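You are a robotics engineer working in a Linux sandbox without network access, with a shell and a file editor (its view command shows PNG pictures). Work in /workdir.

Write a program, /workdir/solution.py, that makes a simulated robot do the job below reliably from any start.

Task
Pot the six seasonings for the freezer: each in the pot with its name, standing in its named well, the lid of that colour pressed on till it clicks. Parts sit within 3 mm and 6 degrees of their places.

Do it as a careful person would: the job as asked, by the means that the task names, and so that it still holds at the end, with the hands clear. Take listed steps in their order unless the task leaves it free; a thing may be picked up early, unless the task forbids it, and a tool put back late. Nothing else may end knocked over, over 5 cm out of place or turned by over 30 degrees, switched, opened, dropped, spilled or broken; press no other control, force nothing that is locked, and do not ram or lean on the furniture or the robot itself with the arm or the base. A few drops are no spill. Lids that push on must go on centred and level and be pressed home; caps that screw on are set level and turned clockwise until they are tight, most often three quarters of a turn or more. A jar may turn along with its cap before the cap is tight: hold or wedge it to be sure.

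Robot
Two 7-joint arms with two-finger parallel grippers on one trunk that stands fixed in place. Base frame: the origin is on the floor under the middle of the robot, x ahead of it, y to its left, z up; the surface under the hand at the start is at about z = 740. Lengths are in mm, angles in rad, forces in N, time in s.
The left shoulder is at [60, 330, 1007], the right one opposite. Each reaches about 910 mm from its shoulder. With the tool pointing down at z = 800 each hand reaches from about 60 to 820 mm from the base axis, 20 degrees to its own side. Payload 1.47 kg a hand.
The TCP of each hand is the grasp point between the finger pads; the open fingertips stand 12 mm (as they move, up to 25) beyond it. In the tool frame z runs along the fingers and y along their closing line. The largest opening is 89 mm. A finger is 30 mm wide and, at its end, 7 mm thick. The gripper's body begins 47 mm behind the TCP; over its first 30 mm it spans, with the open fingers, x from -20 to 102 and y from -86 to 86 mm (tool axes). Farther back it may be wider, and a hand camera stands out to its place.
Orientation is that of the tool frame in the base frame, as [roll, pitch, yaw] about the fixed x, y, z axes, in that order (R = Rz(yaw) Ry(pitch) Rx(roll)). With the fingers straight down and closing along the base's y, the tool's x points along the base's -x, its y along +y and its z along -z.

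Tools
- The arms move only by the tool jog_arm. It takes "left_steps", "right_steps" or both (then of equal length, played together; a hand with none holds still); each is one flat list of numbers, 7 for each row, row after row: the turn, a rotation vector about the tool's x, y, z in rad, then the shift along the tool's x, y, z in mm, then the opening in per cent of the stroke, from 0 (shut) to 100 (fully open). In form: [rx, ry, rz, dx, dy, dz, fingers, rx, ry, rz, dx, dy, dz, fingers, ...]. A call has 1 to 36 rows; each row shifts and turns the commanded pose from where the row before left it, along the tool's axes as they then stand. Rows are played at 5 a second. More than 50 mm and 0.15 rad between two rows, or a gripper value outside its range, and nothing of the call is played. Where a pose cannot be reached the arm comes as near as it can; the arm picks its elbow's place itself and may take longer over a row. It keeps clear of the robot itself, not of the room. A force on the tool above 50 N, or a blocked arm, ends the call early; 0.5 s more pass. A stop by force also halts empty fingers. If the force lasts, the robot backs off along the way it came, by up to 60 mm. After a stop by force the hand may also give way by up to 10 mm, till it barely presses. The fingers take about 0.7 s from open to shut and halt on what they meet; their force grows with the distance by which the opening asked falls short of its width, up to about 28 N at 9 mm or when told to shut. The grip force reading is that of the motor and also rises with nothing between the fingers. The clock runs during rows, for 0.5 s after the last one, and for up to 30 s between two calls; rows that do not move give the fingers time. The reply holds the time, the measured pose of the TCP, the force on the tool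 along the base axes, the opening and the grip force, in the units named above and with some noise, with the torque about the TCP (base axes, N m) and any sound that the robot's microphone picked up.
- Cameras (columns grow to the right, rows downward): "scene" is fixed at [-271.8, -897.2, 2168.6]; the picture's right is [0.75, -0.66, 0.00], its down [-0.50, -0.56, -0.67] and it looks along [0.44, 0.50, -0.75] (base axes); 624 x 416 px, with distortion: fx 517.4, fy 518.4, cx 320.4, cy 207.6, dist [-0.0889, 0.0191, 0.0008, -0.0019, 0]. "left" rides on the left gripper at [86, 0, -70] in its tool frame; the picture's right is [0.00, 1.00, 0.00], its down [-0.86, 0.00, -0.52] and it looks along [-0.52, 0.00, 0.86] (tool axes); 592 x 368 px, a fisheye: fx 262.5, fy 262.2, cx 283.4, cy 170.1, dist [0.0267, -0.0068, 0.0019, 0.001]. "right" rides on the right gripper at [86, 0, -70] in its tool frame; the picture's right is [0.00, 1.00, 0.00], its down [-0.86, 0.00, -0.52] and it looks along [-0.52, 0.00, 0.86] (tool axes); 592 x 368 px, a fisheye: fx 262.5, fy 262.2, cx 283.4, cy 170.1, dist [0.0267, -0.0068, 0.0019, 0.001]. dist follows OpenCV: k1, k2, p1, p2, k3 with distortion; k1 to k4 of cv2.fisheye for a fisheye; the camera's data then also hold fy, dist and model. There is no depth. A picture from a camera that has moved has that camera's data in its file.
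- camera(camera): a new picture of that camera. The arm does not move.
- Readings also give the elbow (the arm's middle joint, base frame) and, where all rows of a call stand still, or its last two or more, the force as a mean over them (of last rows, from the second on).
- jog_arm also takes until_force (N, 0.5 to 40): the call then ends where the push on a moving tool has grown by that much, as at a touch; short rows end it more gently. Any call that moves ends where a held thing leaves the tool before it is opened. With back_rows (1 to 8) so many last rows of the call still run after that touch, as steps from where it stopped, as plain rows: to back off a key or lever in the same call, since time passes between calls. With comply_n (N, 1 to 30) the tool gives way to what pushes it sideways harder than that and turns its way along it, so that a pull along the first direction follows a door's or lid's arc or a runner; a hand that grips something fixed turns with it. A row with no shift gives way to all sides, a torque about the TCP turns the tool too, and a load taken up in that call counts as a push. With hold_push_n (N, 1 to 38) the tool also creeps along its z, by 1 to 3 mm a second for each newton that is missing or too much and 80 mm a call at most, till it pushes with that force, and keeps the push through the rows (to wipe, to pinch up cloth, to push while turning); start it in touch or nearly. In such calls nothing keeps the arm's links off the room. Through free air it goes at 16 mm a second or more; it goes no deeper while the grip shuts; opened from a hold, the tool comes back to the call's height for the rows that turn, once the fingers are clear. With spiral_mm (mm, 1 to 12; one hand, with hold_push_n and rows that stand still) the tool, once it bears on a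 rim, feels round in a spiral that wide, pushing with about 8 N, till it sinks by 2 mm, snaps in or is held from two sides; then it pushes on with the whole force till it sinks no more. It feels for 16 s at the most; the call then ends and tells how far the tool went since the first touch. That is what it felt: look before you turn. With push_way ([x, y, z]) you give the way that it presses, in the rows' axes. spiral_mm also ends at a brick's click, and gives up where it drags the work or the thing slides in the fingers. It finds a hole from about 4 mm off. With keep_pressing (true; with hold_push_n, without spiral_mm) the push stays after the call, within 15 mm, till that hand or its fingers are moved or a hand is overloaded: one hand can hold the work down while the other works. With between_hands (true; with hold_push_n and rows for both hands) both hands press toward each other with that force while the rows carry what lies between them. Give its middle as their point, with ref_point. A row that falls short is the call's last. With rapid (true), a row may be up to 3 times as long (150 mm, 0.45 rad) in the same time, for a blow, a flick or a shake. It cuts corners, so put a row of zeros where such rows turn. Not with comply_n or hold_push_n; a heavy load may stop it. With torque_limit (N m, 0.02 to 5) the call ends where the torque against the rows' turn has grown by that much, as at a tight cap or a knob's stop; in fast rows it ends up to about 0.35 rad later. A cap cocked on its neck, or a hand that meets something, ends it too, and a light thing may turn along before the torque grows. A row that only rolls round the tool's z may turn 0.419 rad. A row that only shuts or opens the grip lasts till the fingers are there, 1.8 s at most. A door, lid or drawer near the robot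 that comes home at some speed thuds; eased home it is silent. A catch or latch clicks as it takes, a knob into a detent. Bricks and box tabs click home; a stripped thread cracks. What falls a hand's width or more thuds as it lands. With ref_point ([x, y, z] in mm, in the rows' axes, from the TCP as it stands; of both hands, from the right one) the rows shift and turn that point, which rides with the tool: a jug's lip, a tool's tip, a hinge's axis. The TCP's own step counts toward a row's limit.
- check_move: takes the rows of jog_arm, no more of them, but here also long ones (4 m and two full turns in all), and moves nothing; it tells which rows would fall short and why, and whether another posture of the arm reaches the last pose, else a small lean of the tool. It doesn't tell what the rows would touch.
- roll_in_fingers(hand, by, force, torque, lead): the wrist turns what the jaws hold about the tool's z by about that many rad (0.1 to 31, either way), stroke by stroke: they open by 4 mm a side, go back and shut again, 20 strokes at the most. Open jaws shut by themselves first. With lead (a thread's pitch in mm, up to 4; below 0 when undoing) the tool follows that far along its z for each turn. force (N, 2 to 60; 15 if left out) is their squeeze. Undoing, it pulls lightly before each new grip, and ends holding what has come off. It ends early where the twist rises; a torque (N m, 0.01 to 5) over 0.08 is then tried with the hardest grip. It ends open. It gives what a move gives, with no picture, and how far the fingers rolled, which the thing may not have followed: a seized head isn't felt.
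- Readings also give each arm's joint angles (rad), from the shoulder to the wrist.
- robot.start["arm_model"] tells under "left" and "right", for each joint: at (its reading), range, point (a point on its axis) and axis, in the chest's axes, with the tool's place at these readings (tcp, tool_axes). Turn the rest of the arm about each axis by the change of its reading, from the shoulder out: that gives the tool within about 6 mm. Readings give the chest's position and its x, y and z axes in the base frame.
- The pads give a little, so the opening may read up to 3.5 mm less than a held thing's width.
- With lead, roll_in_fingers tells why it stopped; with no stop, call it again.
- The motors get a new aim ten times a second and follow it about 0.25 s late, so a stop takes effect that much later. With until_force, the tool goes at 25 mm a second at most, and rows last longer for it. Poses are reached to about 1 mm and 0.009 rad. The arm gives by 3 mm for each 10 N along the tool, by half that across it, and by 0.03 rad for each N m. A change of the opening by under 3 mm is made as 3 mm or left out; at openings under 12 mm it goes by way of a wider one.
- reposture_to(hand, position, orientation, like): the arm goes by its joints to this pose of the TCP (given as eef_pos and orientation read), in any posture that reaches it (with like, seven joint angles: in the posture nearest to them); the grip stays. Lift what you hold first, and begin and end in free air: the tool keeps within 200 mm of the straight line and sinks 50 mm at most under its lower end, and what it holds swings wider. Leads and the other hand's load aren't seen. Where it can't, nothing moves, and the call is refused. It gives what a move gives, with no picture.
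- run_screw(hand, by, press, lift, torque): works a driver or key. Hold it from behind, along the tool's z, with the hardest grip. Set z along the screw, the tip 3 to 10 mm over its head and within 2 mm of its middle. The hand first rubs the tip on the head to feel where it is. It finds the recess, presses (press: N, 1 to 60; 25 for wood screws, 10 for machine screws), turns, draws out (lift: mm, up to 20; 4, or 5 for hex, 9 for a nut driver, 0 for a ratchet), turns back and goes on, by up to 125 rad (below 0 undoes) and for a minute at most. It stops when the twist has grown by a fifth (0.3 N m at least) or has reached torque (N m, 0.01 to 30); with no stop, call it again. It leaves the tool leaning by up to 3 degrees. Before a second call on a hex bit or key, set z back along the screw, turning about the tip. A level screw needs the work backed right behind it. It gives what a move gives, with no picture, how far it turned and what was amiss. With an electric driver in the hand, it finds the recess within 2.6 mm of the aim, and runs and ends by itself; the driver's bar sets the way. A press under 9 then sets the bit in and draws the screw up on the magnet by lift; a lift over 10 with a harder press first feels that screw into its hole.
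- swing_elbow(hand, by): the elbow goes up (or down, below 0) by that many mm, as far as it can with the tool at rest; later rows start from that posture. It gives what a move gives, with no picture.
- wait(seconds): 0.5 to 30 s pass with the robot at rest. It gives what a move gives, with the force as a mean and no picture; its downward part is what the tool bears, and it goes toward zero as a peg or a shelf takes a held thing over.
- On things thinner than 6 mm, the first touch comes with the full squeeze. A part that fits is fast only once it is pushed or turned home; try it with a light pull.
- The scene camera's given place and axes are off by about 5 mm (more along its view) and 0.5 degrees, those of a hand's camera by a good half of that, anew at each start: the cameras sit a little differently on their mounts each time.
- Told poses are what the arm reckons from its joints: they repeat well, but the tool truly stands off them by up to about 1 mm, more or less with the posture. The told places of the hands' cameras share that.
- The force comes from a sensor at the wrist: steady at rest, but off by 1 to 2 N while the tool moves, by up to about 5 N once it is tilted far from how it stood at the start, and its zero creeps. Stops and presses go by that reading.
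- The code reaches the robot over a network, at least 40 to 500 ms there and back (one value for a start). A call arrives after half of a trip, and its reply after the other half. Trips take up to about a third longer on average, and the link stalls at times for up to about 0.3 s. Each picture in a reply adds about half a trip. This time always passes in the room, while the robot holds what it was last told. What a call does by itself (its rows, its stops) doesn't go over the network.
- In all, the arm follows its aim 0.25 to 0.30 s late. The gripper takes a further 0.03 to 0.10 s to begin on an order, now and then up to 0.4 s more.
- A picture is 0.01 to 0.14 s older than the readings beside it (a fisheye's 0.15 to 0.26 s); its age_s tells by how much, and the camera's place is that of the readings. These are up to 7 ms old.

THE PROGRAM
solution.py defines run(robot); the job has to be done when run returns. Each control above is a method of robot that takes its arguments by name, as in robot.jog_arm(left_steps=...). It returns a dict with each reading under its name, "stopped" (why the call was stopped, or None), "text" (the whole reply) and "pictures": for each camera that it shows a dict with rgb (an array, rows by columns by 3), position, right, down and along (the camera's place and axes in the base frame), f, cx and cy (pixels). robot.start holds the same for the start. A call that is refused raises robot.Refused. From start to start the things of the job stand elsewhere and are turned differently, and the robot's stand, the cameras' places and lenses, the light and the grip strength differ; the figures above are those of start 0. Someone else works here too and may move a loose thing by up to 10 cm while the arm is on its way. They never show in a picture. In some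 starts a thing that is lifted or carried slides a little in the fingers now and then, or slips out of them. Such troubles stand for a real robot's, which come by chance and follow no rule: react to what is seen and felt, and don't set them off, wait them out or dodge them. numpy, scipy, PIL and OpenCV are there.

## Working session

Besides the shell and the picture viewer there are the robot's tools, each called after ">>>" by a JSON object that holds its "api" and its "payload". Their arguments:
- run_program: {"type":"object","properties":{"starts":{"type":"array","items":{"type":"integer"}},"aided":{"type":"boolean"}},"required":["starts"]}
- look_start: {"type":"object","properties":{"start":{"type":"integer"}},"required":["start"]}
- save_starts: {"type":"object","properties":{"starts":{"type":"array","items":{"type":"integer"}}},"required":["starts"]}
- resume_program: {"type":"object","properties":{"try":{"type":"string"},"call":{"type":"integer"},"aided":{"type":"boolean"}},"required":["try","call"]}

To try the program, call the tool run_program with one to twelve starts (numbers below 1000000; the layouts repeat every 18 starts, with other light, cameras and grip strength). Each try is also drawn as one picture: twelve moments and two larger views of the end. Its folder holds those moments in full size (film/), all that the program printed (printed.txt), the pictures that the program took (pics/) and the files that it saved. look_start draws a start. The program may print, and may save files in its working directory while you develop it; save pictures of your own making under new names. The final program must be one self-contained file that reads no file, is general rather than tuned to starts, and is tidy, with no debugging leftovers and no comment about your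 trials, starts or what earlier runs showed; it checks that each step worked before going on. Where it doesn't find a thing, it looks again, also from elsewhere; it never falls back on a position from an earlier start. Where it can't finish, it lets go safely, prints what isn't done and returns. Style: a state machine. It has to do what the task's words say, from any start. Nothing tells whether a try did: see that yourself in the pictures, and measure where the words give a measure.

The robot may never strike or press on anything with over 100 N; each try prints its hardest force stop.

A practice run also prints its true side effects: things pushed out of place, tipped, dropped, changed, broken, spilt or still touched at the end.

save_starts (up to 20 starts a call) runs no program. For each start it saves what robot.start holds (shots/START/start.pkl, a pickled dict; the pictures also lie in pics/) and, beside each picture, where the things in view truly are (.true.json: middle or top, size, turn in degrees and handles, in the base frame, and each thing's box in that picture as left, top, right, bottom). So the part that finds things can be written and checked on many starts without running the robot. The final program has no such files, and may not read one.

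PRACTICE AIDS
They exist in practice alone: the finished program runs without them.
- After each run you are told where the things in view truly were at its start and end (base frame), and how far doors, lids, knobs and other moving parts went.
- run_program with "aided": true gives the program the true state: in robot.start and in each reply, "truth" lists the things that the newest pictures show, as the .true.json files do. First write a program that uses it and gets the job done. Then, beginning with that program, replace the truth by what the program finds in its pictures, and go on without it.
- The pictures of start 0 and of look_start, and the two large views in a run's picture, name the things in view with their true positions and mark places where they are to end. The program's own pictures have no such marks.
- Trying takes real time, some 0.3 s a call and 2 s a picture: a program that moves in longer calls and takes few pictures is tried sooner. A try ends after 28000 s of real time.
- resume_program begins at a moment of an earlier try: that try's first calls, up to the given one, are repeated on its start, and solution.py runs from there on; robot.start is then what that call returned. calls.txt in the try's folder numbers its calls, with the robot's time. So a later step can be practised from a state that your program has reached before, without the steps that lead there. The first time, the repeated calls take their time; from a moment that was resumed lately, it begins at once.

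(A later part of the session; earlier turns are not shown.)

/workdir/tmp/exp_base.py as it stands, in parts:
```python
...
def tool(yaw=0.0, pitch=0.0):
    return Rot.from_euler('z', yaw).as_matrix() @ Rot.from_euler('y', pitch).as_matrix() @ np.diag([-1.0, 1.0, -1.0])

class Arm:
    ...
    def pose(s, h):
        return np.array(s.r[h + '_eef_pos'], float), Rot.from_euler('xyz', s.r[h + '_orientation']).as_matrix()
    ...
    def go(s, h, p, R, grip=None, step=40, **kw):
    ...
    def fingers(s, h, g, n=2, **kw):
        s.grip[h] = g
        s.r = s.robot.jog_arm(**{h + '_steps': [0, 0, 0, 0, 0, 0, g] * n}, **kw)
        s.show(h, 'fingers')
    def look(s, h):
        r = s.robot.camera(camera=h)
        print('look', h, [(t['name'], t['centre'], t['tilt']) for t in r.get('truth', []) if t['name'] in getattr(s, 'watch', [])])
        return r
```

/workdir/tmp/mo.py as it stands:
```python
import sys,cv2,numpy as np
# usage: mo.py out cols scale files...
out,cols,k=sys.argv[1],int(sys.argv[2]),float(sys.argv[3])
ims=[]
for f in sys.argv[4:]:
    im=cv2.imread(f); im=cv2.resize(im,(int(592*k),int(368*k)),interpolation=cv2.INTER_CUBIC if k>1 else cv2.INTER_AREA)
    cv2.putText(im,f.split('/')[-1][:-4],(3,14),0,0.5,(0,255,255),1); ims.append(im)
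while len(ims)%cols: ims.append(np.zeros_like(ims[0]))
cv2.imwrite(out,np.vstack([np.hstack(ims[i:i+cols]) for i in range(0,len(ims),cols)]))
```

>>> {"api": "run_program", "payload": {"starts": [0], "aided": true}}

```text
start 0: the program ran to its end; ended at 77 s after 73 calls; force stops 0; side effects: none; picture: runs/003_start0/film.png
truly, at the start (base frame, mm): cold rack middle [486.0, 43.0, 768.0], turned -88.0 degrees; chilli pot middle [651.0, 393.0, 777.0], turned 115.0 degrees; garlic head middle [693.0, -41.0, 769.0], turned -105.0 degrees; ginger pot middle [434.0, 461.0, 777.0], turned 81.0 degrees; garlic pot middle [527.0, 488.0, 773.0], turned 81.0 degrees; ginger piece middle [650.0, 120.0, 761.0], turned -37.0 degrees; lime pot middle [382.0, 273.0, 777.0], turned -155.0 degrees; shallot pot middle [529.0, 242.0, 777.0], turned 22.0 degrees; bonnet chilli middle [693.0, 255.0, 766.0], turned 27.0 degrees; shallot middle [651.0, 197.0, 768.0], turned 11.0 degrees; turmeric pot middle [466.0, 335.0, 777.0], turned 173.0 degrees; turmeric piece middle [528.0, -232.0, 760.0], turned 125.0 degrees; lime middle [660.0, -184.0, 769.0], turned -12.0 degrees; red lid middle [528.0, -335.0, 766.0], turned -146.0 degrees; yellow lid middle [379.0, -285.0, 764.0], turned 170.0 degrees; green lid middle [637.0, -373.0, 766.0], turned 158.0 degrees
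truly, at the end (base frame, mm): cold rack middle [486.0, 44.0, 768.0], turned -88.0 degrees; chilli pot middle [535.0, 134.0, 793.0], turned 104.0 degrees; garlic head middle [693.0, -41.0, 769.0], turned -105.0 degrees; ginger pot middle [434.0, 461.0, 777.0], turned 81.0 degrees; garlic pot middle [527.0, 488.0, 773.0], turned 81.0 degrees; ginger piece middle [650.0, 120.0, 761.0], turned -37.0 degrees; lime pot middle [382.0, 273.0, 777.0], turned -155.0 degrees; shallot pot middle [529.0, 242.0, 777.0], turned 22.0 degrees; bonnet chilli middle [531.0, 129.0, 786.0], turned 9.0 degrees; shallot middle [651.0, 197.0, 768.0], turned 11.0 degrees; turmeric pot middle [466.0, 335.0, 777.0], turned 173.0 degrees; turmeric piece middle [528.0, -232.0, 760.0], turned 125.0 degrees; lime middle [660.0, -184.0, 769.0], turned -12.0 degrees; red lid middle [536.0, 50.0, 784.0], turned 178.0 degrees; yellow lid middle [379.0, -285.0, 764.0], turned 170.0 degrees; green lid middle [637.0, -373.0, 766.0], turned 158.0 degrees
, 78.4, 890.7] [3.138, 0.0, -3.142] F [0.0, -0.2, 0.2] T [0.03, 0.0, 0.01] w 19.6 28.2 None []
look right [('chilli pot', [536.0, 133.0, 793.0], 0), ('bonnet chilli', [533.0, 128.0, 786.0], 0), ('red lid', [533.0, 79.0, 870.0], 0)]
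go [534.2 132.5 835. ] right t 62.0 [548.7, 83.7, 865.8] [3.1, 0.014, 3.07] F [-0.1, -0.3, 0.0] T [0.05, -0.01, 0.02] w 19.6 28.2 None []
look right [('chilli pot', [536.0, 133.0, 793.0], 0), ('bonnet chilli', [533.0, 128.0, 786.0], 0), ('red lid', [550.0, 85.0, 845.0], 2)]
fingers right t 63.8 [549.0, 84.4, 851.6] [3.098, 0.012, 3.072] F [-0.1, -1.0, 3.4] T [0.03, 0.06, 0.03] w 19.6 27.5 None []
look right [('chilli pot', [536.0, 133.0, 793.0], 0), ('bonnet chilli', [533.0, 128.0, 785.0], 0), ('red lid', [550.0, 86.0, 831.0], 2)]
fingers right t 65.6 [549.8, 84.5, 850.7] [3.094, 0.014, 3.072] F [-0.8, -3.9, 12.8] T [0.2, 0.14, 0.08] w 19.6 27.9 None []
look right [('chilli pot', [536.0, 134.0, 793.0], 1), ('bonnet chilli', [534.0, 129.0, 785.0], 1), ('red lid', [551.0, 86.0, 831.0], 3)]
fingers right t 67.5 [550.7, 84.5, 850.1] [3.091, 0.014, 3.072] F [-1.6, -6.6, 17.7] T [0.13, 0.18, 0.13] w 19.6 28.2 None []
look right [('chilli pot', [536.0, 134.0, 793.0], 1), ('bonnet chilli', [534.0, 129.0, 785.0], 1), ('red lid', [552.0, 86.0, 830.0], 4)]
fingers right t 69.3 [551.3, 84.3, 849.8] [3.087, 0.014, 3.072] F [-2.4, -10.5, 25.1] T [0.15, 0.31, 0.19] w 19.6 27.9 None []
look right [('chilli pot', [536.0, 134.0, 793.0], 1), ('bonnet chilli', [534.0, 129.0, 785.0], 1), ('red lid', [552.0, 86.0, 830.0], 4)]
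fingers right t 71.1 [551.9, 84.4, 849.3] [3.086, 0.012, 3.073] F [-3.5, -13.4, 32.4] T [0.27, 0.48, 0.28] w 19.6 27.9 None []
look right [('chilli pot', [536.0, 134.0, 793.0], 1), ('bonnet chilli', [534.0, 129.0, 785.0], 1), ('red lid', [553.0, 86.0, 829.0], 5)]
fingers right t 73.4 [552.8, 84.0, 850.1] [3.082, 0.011, 3.073] F [-0.1, -0.4, 0.8] T [0.05, 0.01, 0.01] w 35.6 0.0 None []
go [534.2 132.5 900. ] right t 74.3 [552.8, 84.0, 850.1] [3.082, 0.011, 3.073] F [-0.1, -0.3, 0.8] T [0.04, 0.0, 0.02] w 35.6 0.0 None []
look right [('chilli pot', [536.0, 134.0, 793.0], 0), ('bonnet chilli', [534.0, 129.0, 786.0], 0), ('red lid', [554.0, 86.0, 829.0], 7)]
go [444.2 132.5 870. ] right t 76.2 [458.4, 126.3, 867.1] [3.127, 0.525, 3.128] F [0.1, -0.4, -0.2] T [0.06, 0.01, 0.05] w 35.6 0.1 None []
look right [('chilli pot', [535.0, 134.0, 793.0], 0), ('bonnet chilli', [531.0, 129.0, 786.0], 0), ('red lid', [536.0, 50.0, 784.0], 149)]
```

```bash
cd /workdir; cat runs/003_start0/printed.txt | cut -c1-330; ls runs/003_start0/pics/*.png | xargs -n1 basename | tr '\n' ' '
```

```text
go [ 434. -250. 1000.] right t 1.4 [433.0, -250.0, 999.6] [3.14, 0.0, -3.14] F [0.6, 0.1, 0.4] T [-0.01, 0.11, 0.0] w 88.7 0.1 None []
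go [651. 393. 860.] left t 4.4 [652.0, 393.3, 859.3] [-3.14, -0.004, 3.142] F [0.6, 0.2, 0.2] T [-0.02, 0.06, 0.0] w 88.7 0.0 None []
look left [('chilli pot', [651.0, 393.0, 777.0], 0), ('bonnet chilli', [693.0, 255.0, 766.0], 0), ('red lid', [528.0, -335.0, 766.0], 0)]
go [651. 393. 797.] left t 6.2 [650.3, 392.9, 797.7] [3.141, 0.0, -3.14] F [0.6, 0.1, -0.2] T [-0.01, 0.09, 0.01] w 88.7 0.0 None []
look left [('chilli pot', [651.0, 393.0, 777.0], 0), ('bonnet chilli', [693.0, 255.0, 766.0], 0), ('red lid', [528.0, -335.0, 766.0], 0)]
fingers left t 7.8 [650.3, 392.7, 798.2] [3.14, 0.0, -3.14] F [0.2, 0.1, 2.1] T [0.04, 0.09, 0.01] w 53.6 27.4 None []
look left [('chilli pot', [651.0, 393.0, 777.0], 0), ('bonnet chilli', [693.0, 255.0, 766.0], 0), ('red lid', [528.0, -335.0, 766.0], 0)]
go [651. 393. 880.] left t 9.2 [651.1, 393.3, 879.9] [3.141, 0.0, -3.14] F [0.4, 0.6, -0.2] T [-0.09, 0.04, -0.01] w 53.6 26.8 None []
look left [('chilli pot', [652.0, 393.0, 859.0], 0), ('bonnet chilli', [693.0, 255.0, 766.0], 0), ('red lid', [528.0, -335.0, 766.0], 0)]
go [651. 393. 930.] left t 10.9 [650.2, 393.0, 930.1] [-3.14, 0.506, 3.135] F [0.4, 0.5, -0.2] T [-0.05, 0.05, -0.05] w 53.6 26.7 None []
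look left [('chilli pot', [661.0, 393.0, 911.0], 29), ('bonnet chilli', [693.0, 255.0, 766.0], 0), ('red lid', [528.0, -335.0, 766.0], 0)]
go [520.  60. 930.] left t 14.2 [521.8, 60.0, 929.7] [-3.141, 0.697, -3.138] F [0.3, 0.0, -0.4] T [-0.01, 0.02, 0.0] w 53.6 27.4 None []
go [ 500. -110.  950.] right t 16.1 [500.9, -111.7, 950.3] [-3.14, 0.492, -2.545] F [0.1, -0.4, -0.3] T [0.06, -0.01, 0.03] w 88.7 0.0 None []
look right [('chilli pot', [536.0, 60.0, 914.0], 40), ('bonnet chilli', [693.0, 255.0, 766.0], 0), ('red lid', [528.0, -335.0, 766.0], 0)]
look scene [('chilli pot', [536.0, 60.0, 914.0], 40), ('bonnet chilli', [693.0, 255.0, 766.0], 0), ('red lid', [528.0, -335.0, 766.0], 0)]
go [ 434. -250. 1000.] right t 18.5 [433.7, -249.2, 998.4] [3.136, 0.006, -3.137] F [0.0, -0.5, -0.1] T [0.07, 0.01, 0.01] w 88.7 0.0 None []
go [534.2 132.5 880. ] left t 20.1 [533.6, 132.2, 879.4] [-3.14, -0.002, 3.136] F [-0.2, 0.2, 0.0] T [-0.05, -0.02, -0.01] w 53.6 27.6 None []
go [534.2 132.5 840. ] left t 21.0 [534.5, 132.6, 840.9] [3.138, 0.005, -3.137] F [0.5, -0.1, -0.5] T [0.01, 0.08, -0.03] w 53.6 27.5 None []
look left [('chilli pot', [536.0, 134.0, 819.0], 0), ('bonnet chilli', [693.0, 255.0, 766.0], 0), ('red lid', [528.0, -335.0, 766.0], 0)]
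go [534.2 132.5 800. ] left t 23.4 [535.3, 133.2, 814.1] [3.141, 0.0, -3.137] F [0.2, -0.1, 0.4] T [0.01, 0.06, -0.01] w 53.6 27.4 stopped in row 8 (left hand): the force on the tool changed by as much as was asked; the commanded pose now lies on the row's line, as far along as the tool got ["stopped in row 8 (left hand): the fo
look left [('chilli pot', [536.0, 133.0, 793.0], 0), ('bonnet chilli', [693.0, 255.0, 766.0], 0), ('red lid', [528.0, -335.0, 766.0], 0)]
fingers left t 25.6 [534.6, 132.1, 814.2] [3.141, -0.002, -3.137] F [0.3, 0.1, -0.2] T [-0.02, 0.05, -0.01] w 67.1 0.1 None []
go [534.6 132.1 874.2] left t 26.6 [533.9, 132.5, 874.4] [-3.141, 0.0, 3.138] F [0.3, 0.5, -0.3] T [-0.06, 0.03, -0.01] w 67.1 0.0 None []
look left [('chilli pot', [536.0, 133.0, 793.0], 0), ('bonnet chilli', [693.0, 255.0, 766.0], 0), ('red lid', [528.0, -335.0, 766.0], 0)]
go [693. 255. 860.] left t 28.6 [693.3, 253.6, 859.6] [-3.138, -0.005, 3.135] F [0.6, 0.1, -0.2] T [-0.02, 0.08, -0.01] w 58.0 0.1 None []
look left [('chilli pot', [536.0, 133.0, 793.0], 0), ('bonnet chilli', [693.0, 255.0, 766.0], 0), ('red lid', [528.0, -335.0, 766.0], 0)]
go [693. 255. 785.] left t 30.2 [693.3, 257.0, 785.7] [3.136, 0.005, -3.138] F [0.1, 0.3, 0.5] T [-0.05, 0.03, -0.01] w 58.0 0.0 None []
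look left [('chilli pot', [536.0, 133.0, 793.0], 0), ('bonnet chilli', [693.0, 255.0, 766.0], 0), ('red lid', [528.0, -335.0, 766.0], 0)]
fingers left t 32.4 [693.2, 256.7, 785.6] [3.136, 0.005, -3.138] F [0.2, 0.0, 0.0] T [-0.02, 0.03, -0.01] w 32.4 27.9 None []
look left [('chilli pot', [536.0, 133.0, 793.0], 0), ('bonnet chilli', [693.0, 257.0, 766.0], 3), ('red lid', [528.0, -335.0, 766.0], 0)]
go [693. 255. 880.] left t 33.9 [692.9, 254.4, 880.1] [-3.14, 0.005, -3.138] F [0.4, 0.2, -0.2] T [-0.02, 0.07, -0.02] w 32.4 27.0 None []
look left [('chilli pot', [536.0, 133.0, 793.0], 0), ('bonnet chilli', [693.0, 255.0, 861.0], 3), ('red lid', [528.0, -335.0, 766.0], 0)]
go [534.2 132.5 880. ] left t 36.0 [533.9, 132.9, 880.5] [-3.141, -0.002, -3.138] F [0.4, 0.3, -0.4] T [-0.05, 0.05, -0.01] w 32.4 27.4 None []
look left [('chilli pot', [536.0, 133.0, 793.0], 0), ('bonnet chilli', [534.0, 133.0, 861.0], 3), ('red lid', [528.0, -335.0, 766.0], 0)]
go [534.2 132.5 846. ] left t 38.2 [533.9, 132.5, 846.1] [-3.141, -0.002, 3.137] F [0.6, 0.2, 0.0] T [-0.03, 0.08, -0.02] w 32.4 27.4 None []
look left [('chilli pot', [536.0, 133.0, 793.0], 0), ('bonnet chilli', [534.0, 133.0, 827.0], 3), ('red lid', [528.0, -335.0, 766.0], 0)]
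fingers left t 39.8 [533.9, 132.5, 846.2] [-3.141, -0.002, 3.137] F [0.7, 0.2, -0.1] T [-0.03, 0.1, -0.02] w 44.5 0.1 None []
look left [('chilli pot', [536.0, 133.0, 793.0], 0), ('bonnet chilli', [533.0, 128.0, 786.0], 0), ('red lid', [528.0, -335.0, 766.0], 0)]
go [534.2 132.5 900. ] left t 41.0 [534.8, 133.1, 900.1] [-3.141, -0.002, 3.137] F [0.6, 0.6, -0.4] T [-0.08, 0.09, -0.01] w 44.5 0.1 None []
look left [('chilli pot', [536.0, 133.0, 793.0], 0), ('bonnet chilli', [533.0, 128.0, 786.0], 0), ('red lid', [528.0, -335.0, 766.0], 0)]
go [450. 350. 950.] left t 43.0 [447.7, 349.0, 950.5] [-3.14, 0.003, -3.141] F [0.7, 0.4, -0.5] T [-0.05, 0.1, 0.0] w 44.5 0.1 None []
go [ 528. -335.  850.] right t 44.7 [528.7, -334.2, 851.1] [3.137, -0.003, -3.135] F [0.6, 0.6, 0.1] T [-0.07, 0.07, 0.02] w 44.5 0.0 None []
look right [('chilli pot', [536.0, 133.0, 793.0], 0), ('bonnet chilli', [533.0, 128.0, 786.0], 0), ('red lid', [528.0, -335.0, 766.0], 0)]
go [ 528. -335.  795.] right t 46.1 [527.4, -335.6, 793.7] [-3.14, 0.002, 3.138] F [0.4, 0.0, -0.3] T [0.0, 0.04, 0.02] w 44.5 0.0 None []
look right [('chilli pot', [536.0, 133.0, 793.0], 0), ('bonnet chilli', [533.0, 128.0, 786.0], 0), ('red lid', [528.0, -335.0, 766.0], 0)]
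go [ 528. -335.  775.] right t 47.9 [528.0, -337.1, 784.6] [-3.14, 0.002, 3.137] F [-0.1, -0.7, 1.5] T [0.04, 0.06, 0.03] w 44.5 0.1 stopped in row 5 (right hand): the force on the tool changed by as much as was asked; the commanded pose now lies on the row's line, as far along as the tool got ["stopped in row 5 (right hand): th
look right [('chilli pot', [536.0, 133.0, 793.0], 0), ('bonnet chilli', [533.0, 128.0, 786.0], 0), ('red lid', [529.0, -335.0, 766.0], 0)]
go [ 528.  -337.1  786.6] right t 48.9 [527.2, -336.2, 786.8] [-3.14, 0.002, -3.138] F [0.0, -0.2, -0.1] T [0.03, 0.0, 0.02] w 44.5 0.0 None []
fingers right t 50.4 [527.5, -336.3, 787.0] [-3.14, 0.002, -3.138] F [0.1, -0.3, 0.8] T [0.05, -0.01, 0.01] w 19.6 28.0 None []
look right [('chilli pot', [536.0, 133.0, 793.0], 0), ('bonnet chilli', [533.0, 128.0, 786.0], 0), ('red lid', [529.0, -336.0, 766.0], 1)]
go [ 528. -335.  890.] right t 51.8 [528.7, -335.3, 889.1] [-3.138, -0.002, 3.138] F [-0.3, -1.1, -0.1] T [0.14, -0.04, 0.02] w 19.6 28.2 None []
look right [('chilli pot', [536.0, 133.0, 793.0], 0), ('bonnet chilli', [533.0, 128.0, 786.0], 0), ('red lid', [530.0, -335.0, 868.0], 1)]
go [534.2 132.5 890. ] right t 54.9 [532.2, 78.9, 890.2] [3.138, -0.002, 3.14] F [0.1, 0.0, 0.0] T [0.01, 0.03, 0.02] w 19.6 27.7 None []
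look right [('chilli pot', [536.0, 133.0, 793.0], 0), ('bonnet chilli', [533.0, 128.0, 786.0], 0), ('red lid', [533.0, 79.0, 870.0], 0)]
go [534.2 132.5 862. ] right t 55.9 [532.4, 78.4, 890.7] [3.138, 0.0, -3.142] F [0.0, -0.2, 0.2] T [0.03, 0.0, 0.01] w 19.6 28.2 None []
look right [('chilli pot', [536.0, 133.0, 793.0], 0), ('bonnet chilli', [533.0, 128.0, 786.0], 0), ('red lid', [533.0, 79.0, 870.0], 0)]
go [534.2 132.5 835. ] right t 62.0 [548.7, 83.7, 865.8] [3.1, 0.014, 3.07] F [-0.1, -0.3, 0.0] T [0.05, -0.01, 0.02] w 19.6 28.2 None []
look right [('chilli pot', [536.0, 133.0, 793.0], 0), ('bonnet chilli', [533.0, 128.0, 786.0], 0), ('red lid', [550.0, 85.0, 845.0], 2)]
fingers right t 63.8 [549.0, 84.4, 851.6] [3.098, 0.012, 3.072] F [-0.1, -1.0, 3.4] T [0.03, 0.06, 0.03] w 19.6 27.5 None []
look right [('chilli pot', [536.0, 133.0, 793.0], 0), ('bonnet chilli', [533.0, 128.0, 785.0], 0), ('red lid', [550.0, 86.0, 831.0], 2)]
fingers right t 65.6 [549.8, 84.5, 850.7] [3.094, 0.014, 3.072] F [-0.8, -3.9, 12.8] T [0.2, 0.14, 0.08] w 19.6 27.9 None []
look right [('chilli pot', [536.0, 134.0, 793.0], 1), ('bonnet chilli', [534.0, 129.0, 785.0], 1), ('red lid', [551.0, 86.0, 831.0], 3)]
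fingers right t 67.5 [550.7, 84.5, 850.1] [3.091, 0.014, 3.072] F [-1.6, -6.6, 17.7] T [0.13, 0.18, 0.13] w 19.6 28.2 None []
look right [('chilli pot', [536.0, 134.0, 793.0], 1), ('bonnet chilli', [534.0, 129.0, 785.0], 1), ('red lid', [552.0, 86.0, 830.0], 4)]
fingers right t 69.3 [551.3, 84.3, 849.8] [3.087, 0.014, 3.072] F [-2.4, -10.5, 25.1] T [0.15, 0.31, 0.19] w 19.6 27.9 None []
look right [('chilli pot', [536.0, 134.0, 793.0], 1), ('bonnet chilli', [534.0, 129.0, 785.0], 1), ('red lid', [552.0, 86.0, 830.0], 4)]
fingers right t 71.1 [551.9, 84.4, 849.3] [3.086, 0.012, 3.073] F [-3.5, -13.4, 32.4] T [0.27, 0.48, 0.28] w 19.6 27.9 None []
look right [('chilli pot', [536.0, 134.0, 793.0], 1), ('bonnet chilli', [534.0, 129.0, 785.0], 1), ('red lid', [553.0, 86.0, 829.0], 5)]
fingers right t 73.4 [552.8, 84.0, 850.1] [3.082, 0.011, 3.073] F [-0.1, -0.4, 0.8] T [0.05, 0.01, 0.01] w 35.6 0.0 None []
go [534.2 132.5 900. ] right t 74.3 [552.8, 84.0, 850.1] [3.082, 0.011, 3.073] F [-0.1, -0.3, 0.8] T [0.04, 0.0, 0.02] w 35.6 0.0 None []
look right [('chilli pot', [536.0, 134.0, 793.0], 0), ('bonnet chilli', [534.0, 129.0, 786.0], 0), ('red lid', [554.0, 86.0, 829.0], 7)]
go [444.2 132.5 870. ] right t 76.2 [458.4, 126.3, 867.1] [3.127, 0.525, 3.128] F [0.1, -0.4, -0.2] T [0.06, 0.01, 0.05] w 35.6 0.1 None []
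look right [('chilli pot', [535.0, 134.0, 793.0], 0), ('bonnet chilli', [531.0, 129.0, 786.0], 0), ('red lid', [536.0, 50.0, 784.0], 149)]
000_left.png 000_right.png 000_scene.png 003_left.png 006_left.png 008_left.png 010_left.png 012_left.png 016_right.png 017_scene.png 021_left.png 024_left.png 027_left.png 030_left.png 032_left.png 034_left.png 037_left.png 039_left.png 041_left.png 044_left.png 046_left.png 049_right.png 052_right.png 054_right.png 058_right.png 060_right.png 062_right.png 065_right.png 068_right.png 070_right.png 072_right.png 075_right.png 077_right.png 079_right.png 083_right.png 085_right.png 
```

View /workdir/runs/003_start0/film.png

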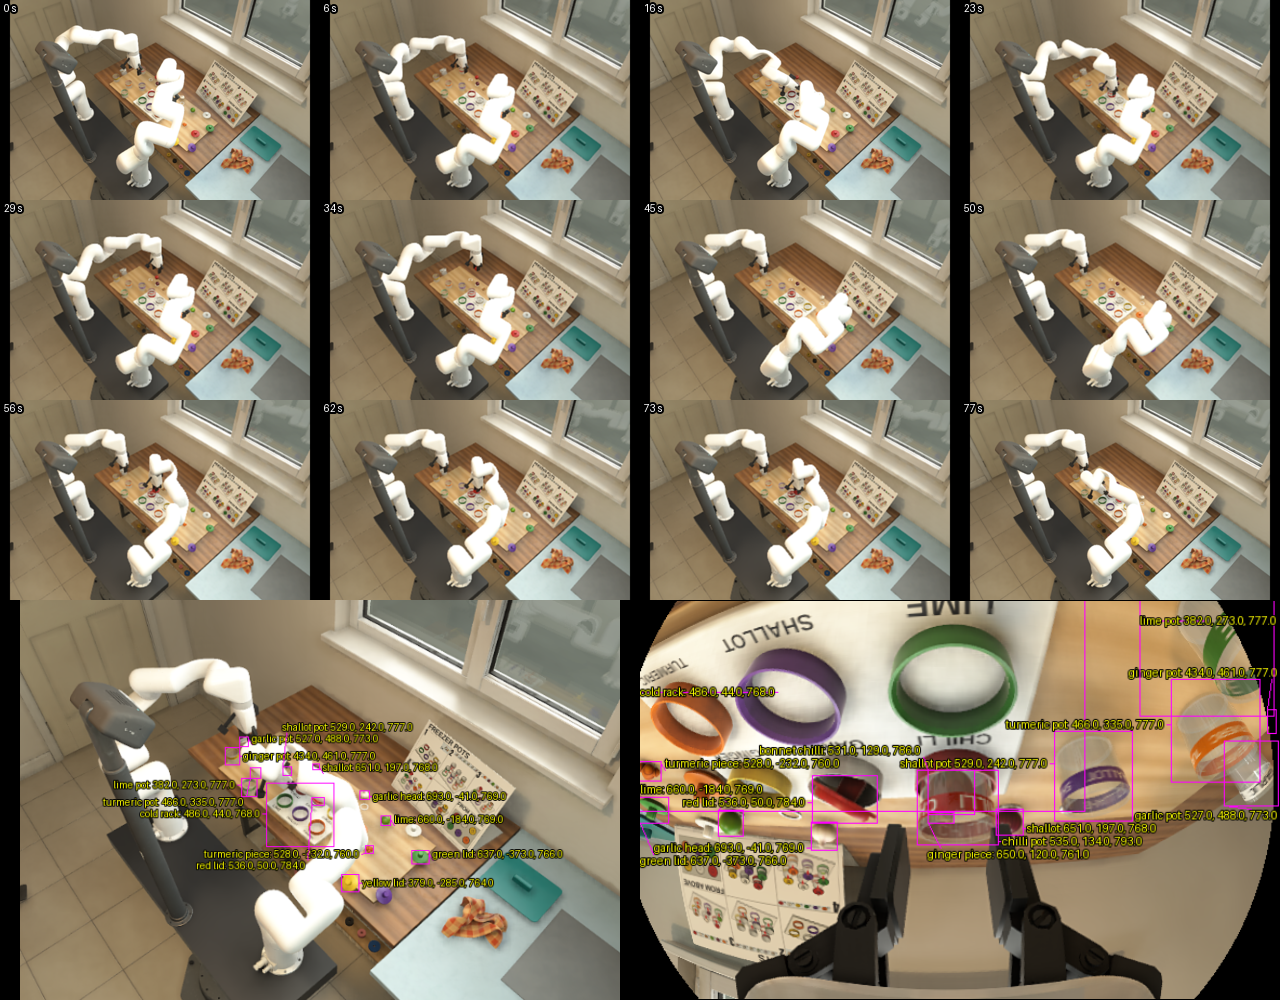

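```bash
cd /workdir; P=runs/003_start0/pics; python3 tmp/mo.py tmp/a.png 2 1.6 $P/003_left.png $P/006_left.png $P/010_left.png $P/016_right.png $P/021_left.png $P/027_left.png;  python3 tmp/mo.py tmp/b.png 2 1.6 $P/034_left.png $P/041_left.png $P/046_left.png $P/052_right.png $P/060_right.png $P/085_right.png; grep -n . runs/003_start0/calls.txt | sed -n 45,58p
cat tmp/exp_base.py > solution.py; cat >> solution.py <<'EOF'
def check(a, h, p, R):
    p0, R0 = a.pose(h)
    row = list(Rot.from_matrix(R0.T @ R).as_rotvec()) + list(R0.T @ (np.array(p) - p0)) + [a.grip[h]]
    r = a.robot.check_move(**{h + '_steps': [float(v) for v in row]})
    print('check', p, r)
def run(robot):
    a = Arm(robot); D = tool(); a.watch = ['chilli pot', 'bonnet chilli', 'red lid']; a.grip['right'] = 0
    print(robot.start['text'])
    W = np.array([535.5, 133, 0])
    up = lambda z: W + [0, 0, z]
    check(a, 'right', up(890), D)
    a.go('left', [330, 520, 1000], D)
    check(a, 'right', up(890), D)
    check(a, 'right', [591, 178, 850], D)
    check(a, 'right', [560, 170, 850], D)
    check(a, 'right', [755, -22, 790], D)
    check(a, 'right', [500, -330, 890], tool(1.5))
    check(a, 'right', [500, -330, 890], tool(-1.5))
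    a.go('right', up(890), D); a.look('right'); print(a.r['text'])
    a.go('right', up(862), D); a.look('right')
    a.go('right', up(835), D, step=3, until_force=4); a.look('right')
    for f in (8, 14, 20, 26, 32):
        a.fingers('right', 0, n=5, hold_push_n=f); a.look('right')
    a.fingers('right', 40)
    a.go('right', up(900), D); a.look('right')
    a.go('right', up(870) - [90, 0, 0], tool(0, -0.6)); a.look('right')
EOF
```

```text
45:45 46.2 s camera
46:46 47.9 s jog_arm
47:47 48.0 s camera
48:48 48.9 s jog_arm
49:49 50.4 s jog_arm
50:50 50.5 s camera
51:51 51.8 s jog_arm
52:52 51.9 s camera
53:53 54.9 s jog_arm
54:54 55.0 s camera
55:55 55.9 s jog_arm
56:56 56.0 s camera
57:57 62.0 s jog_arm
58:58 62.1 s camera
```

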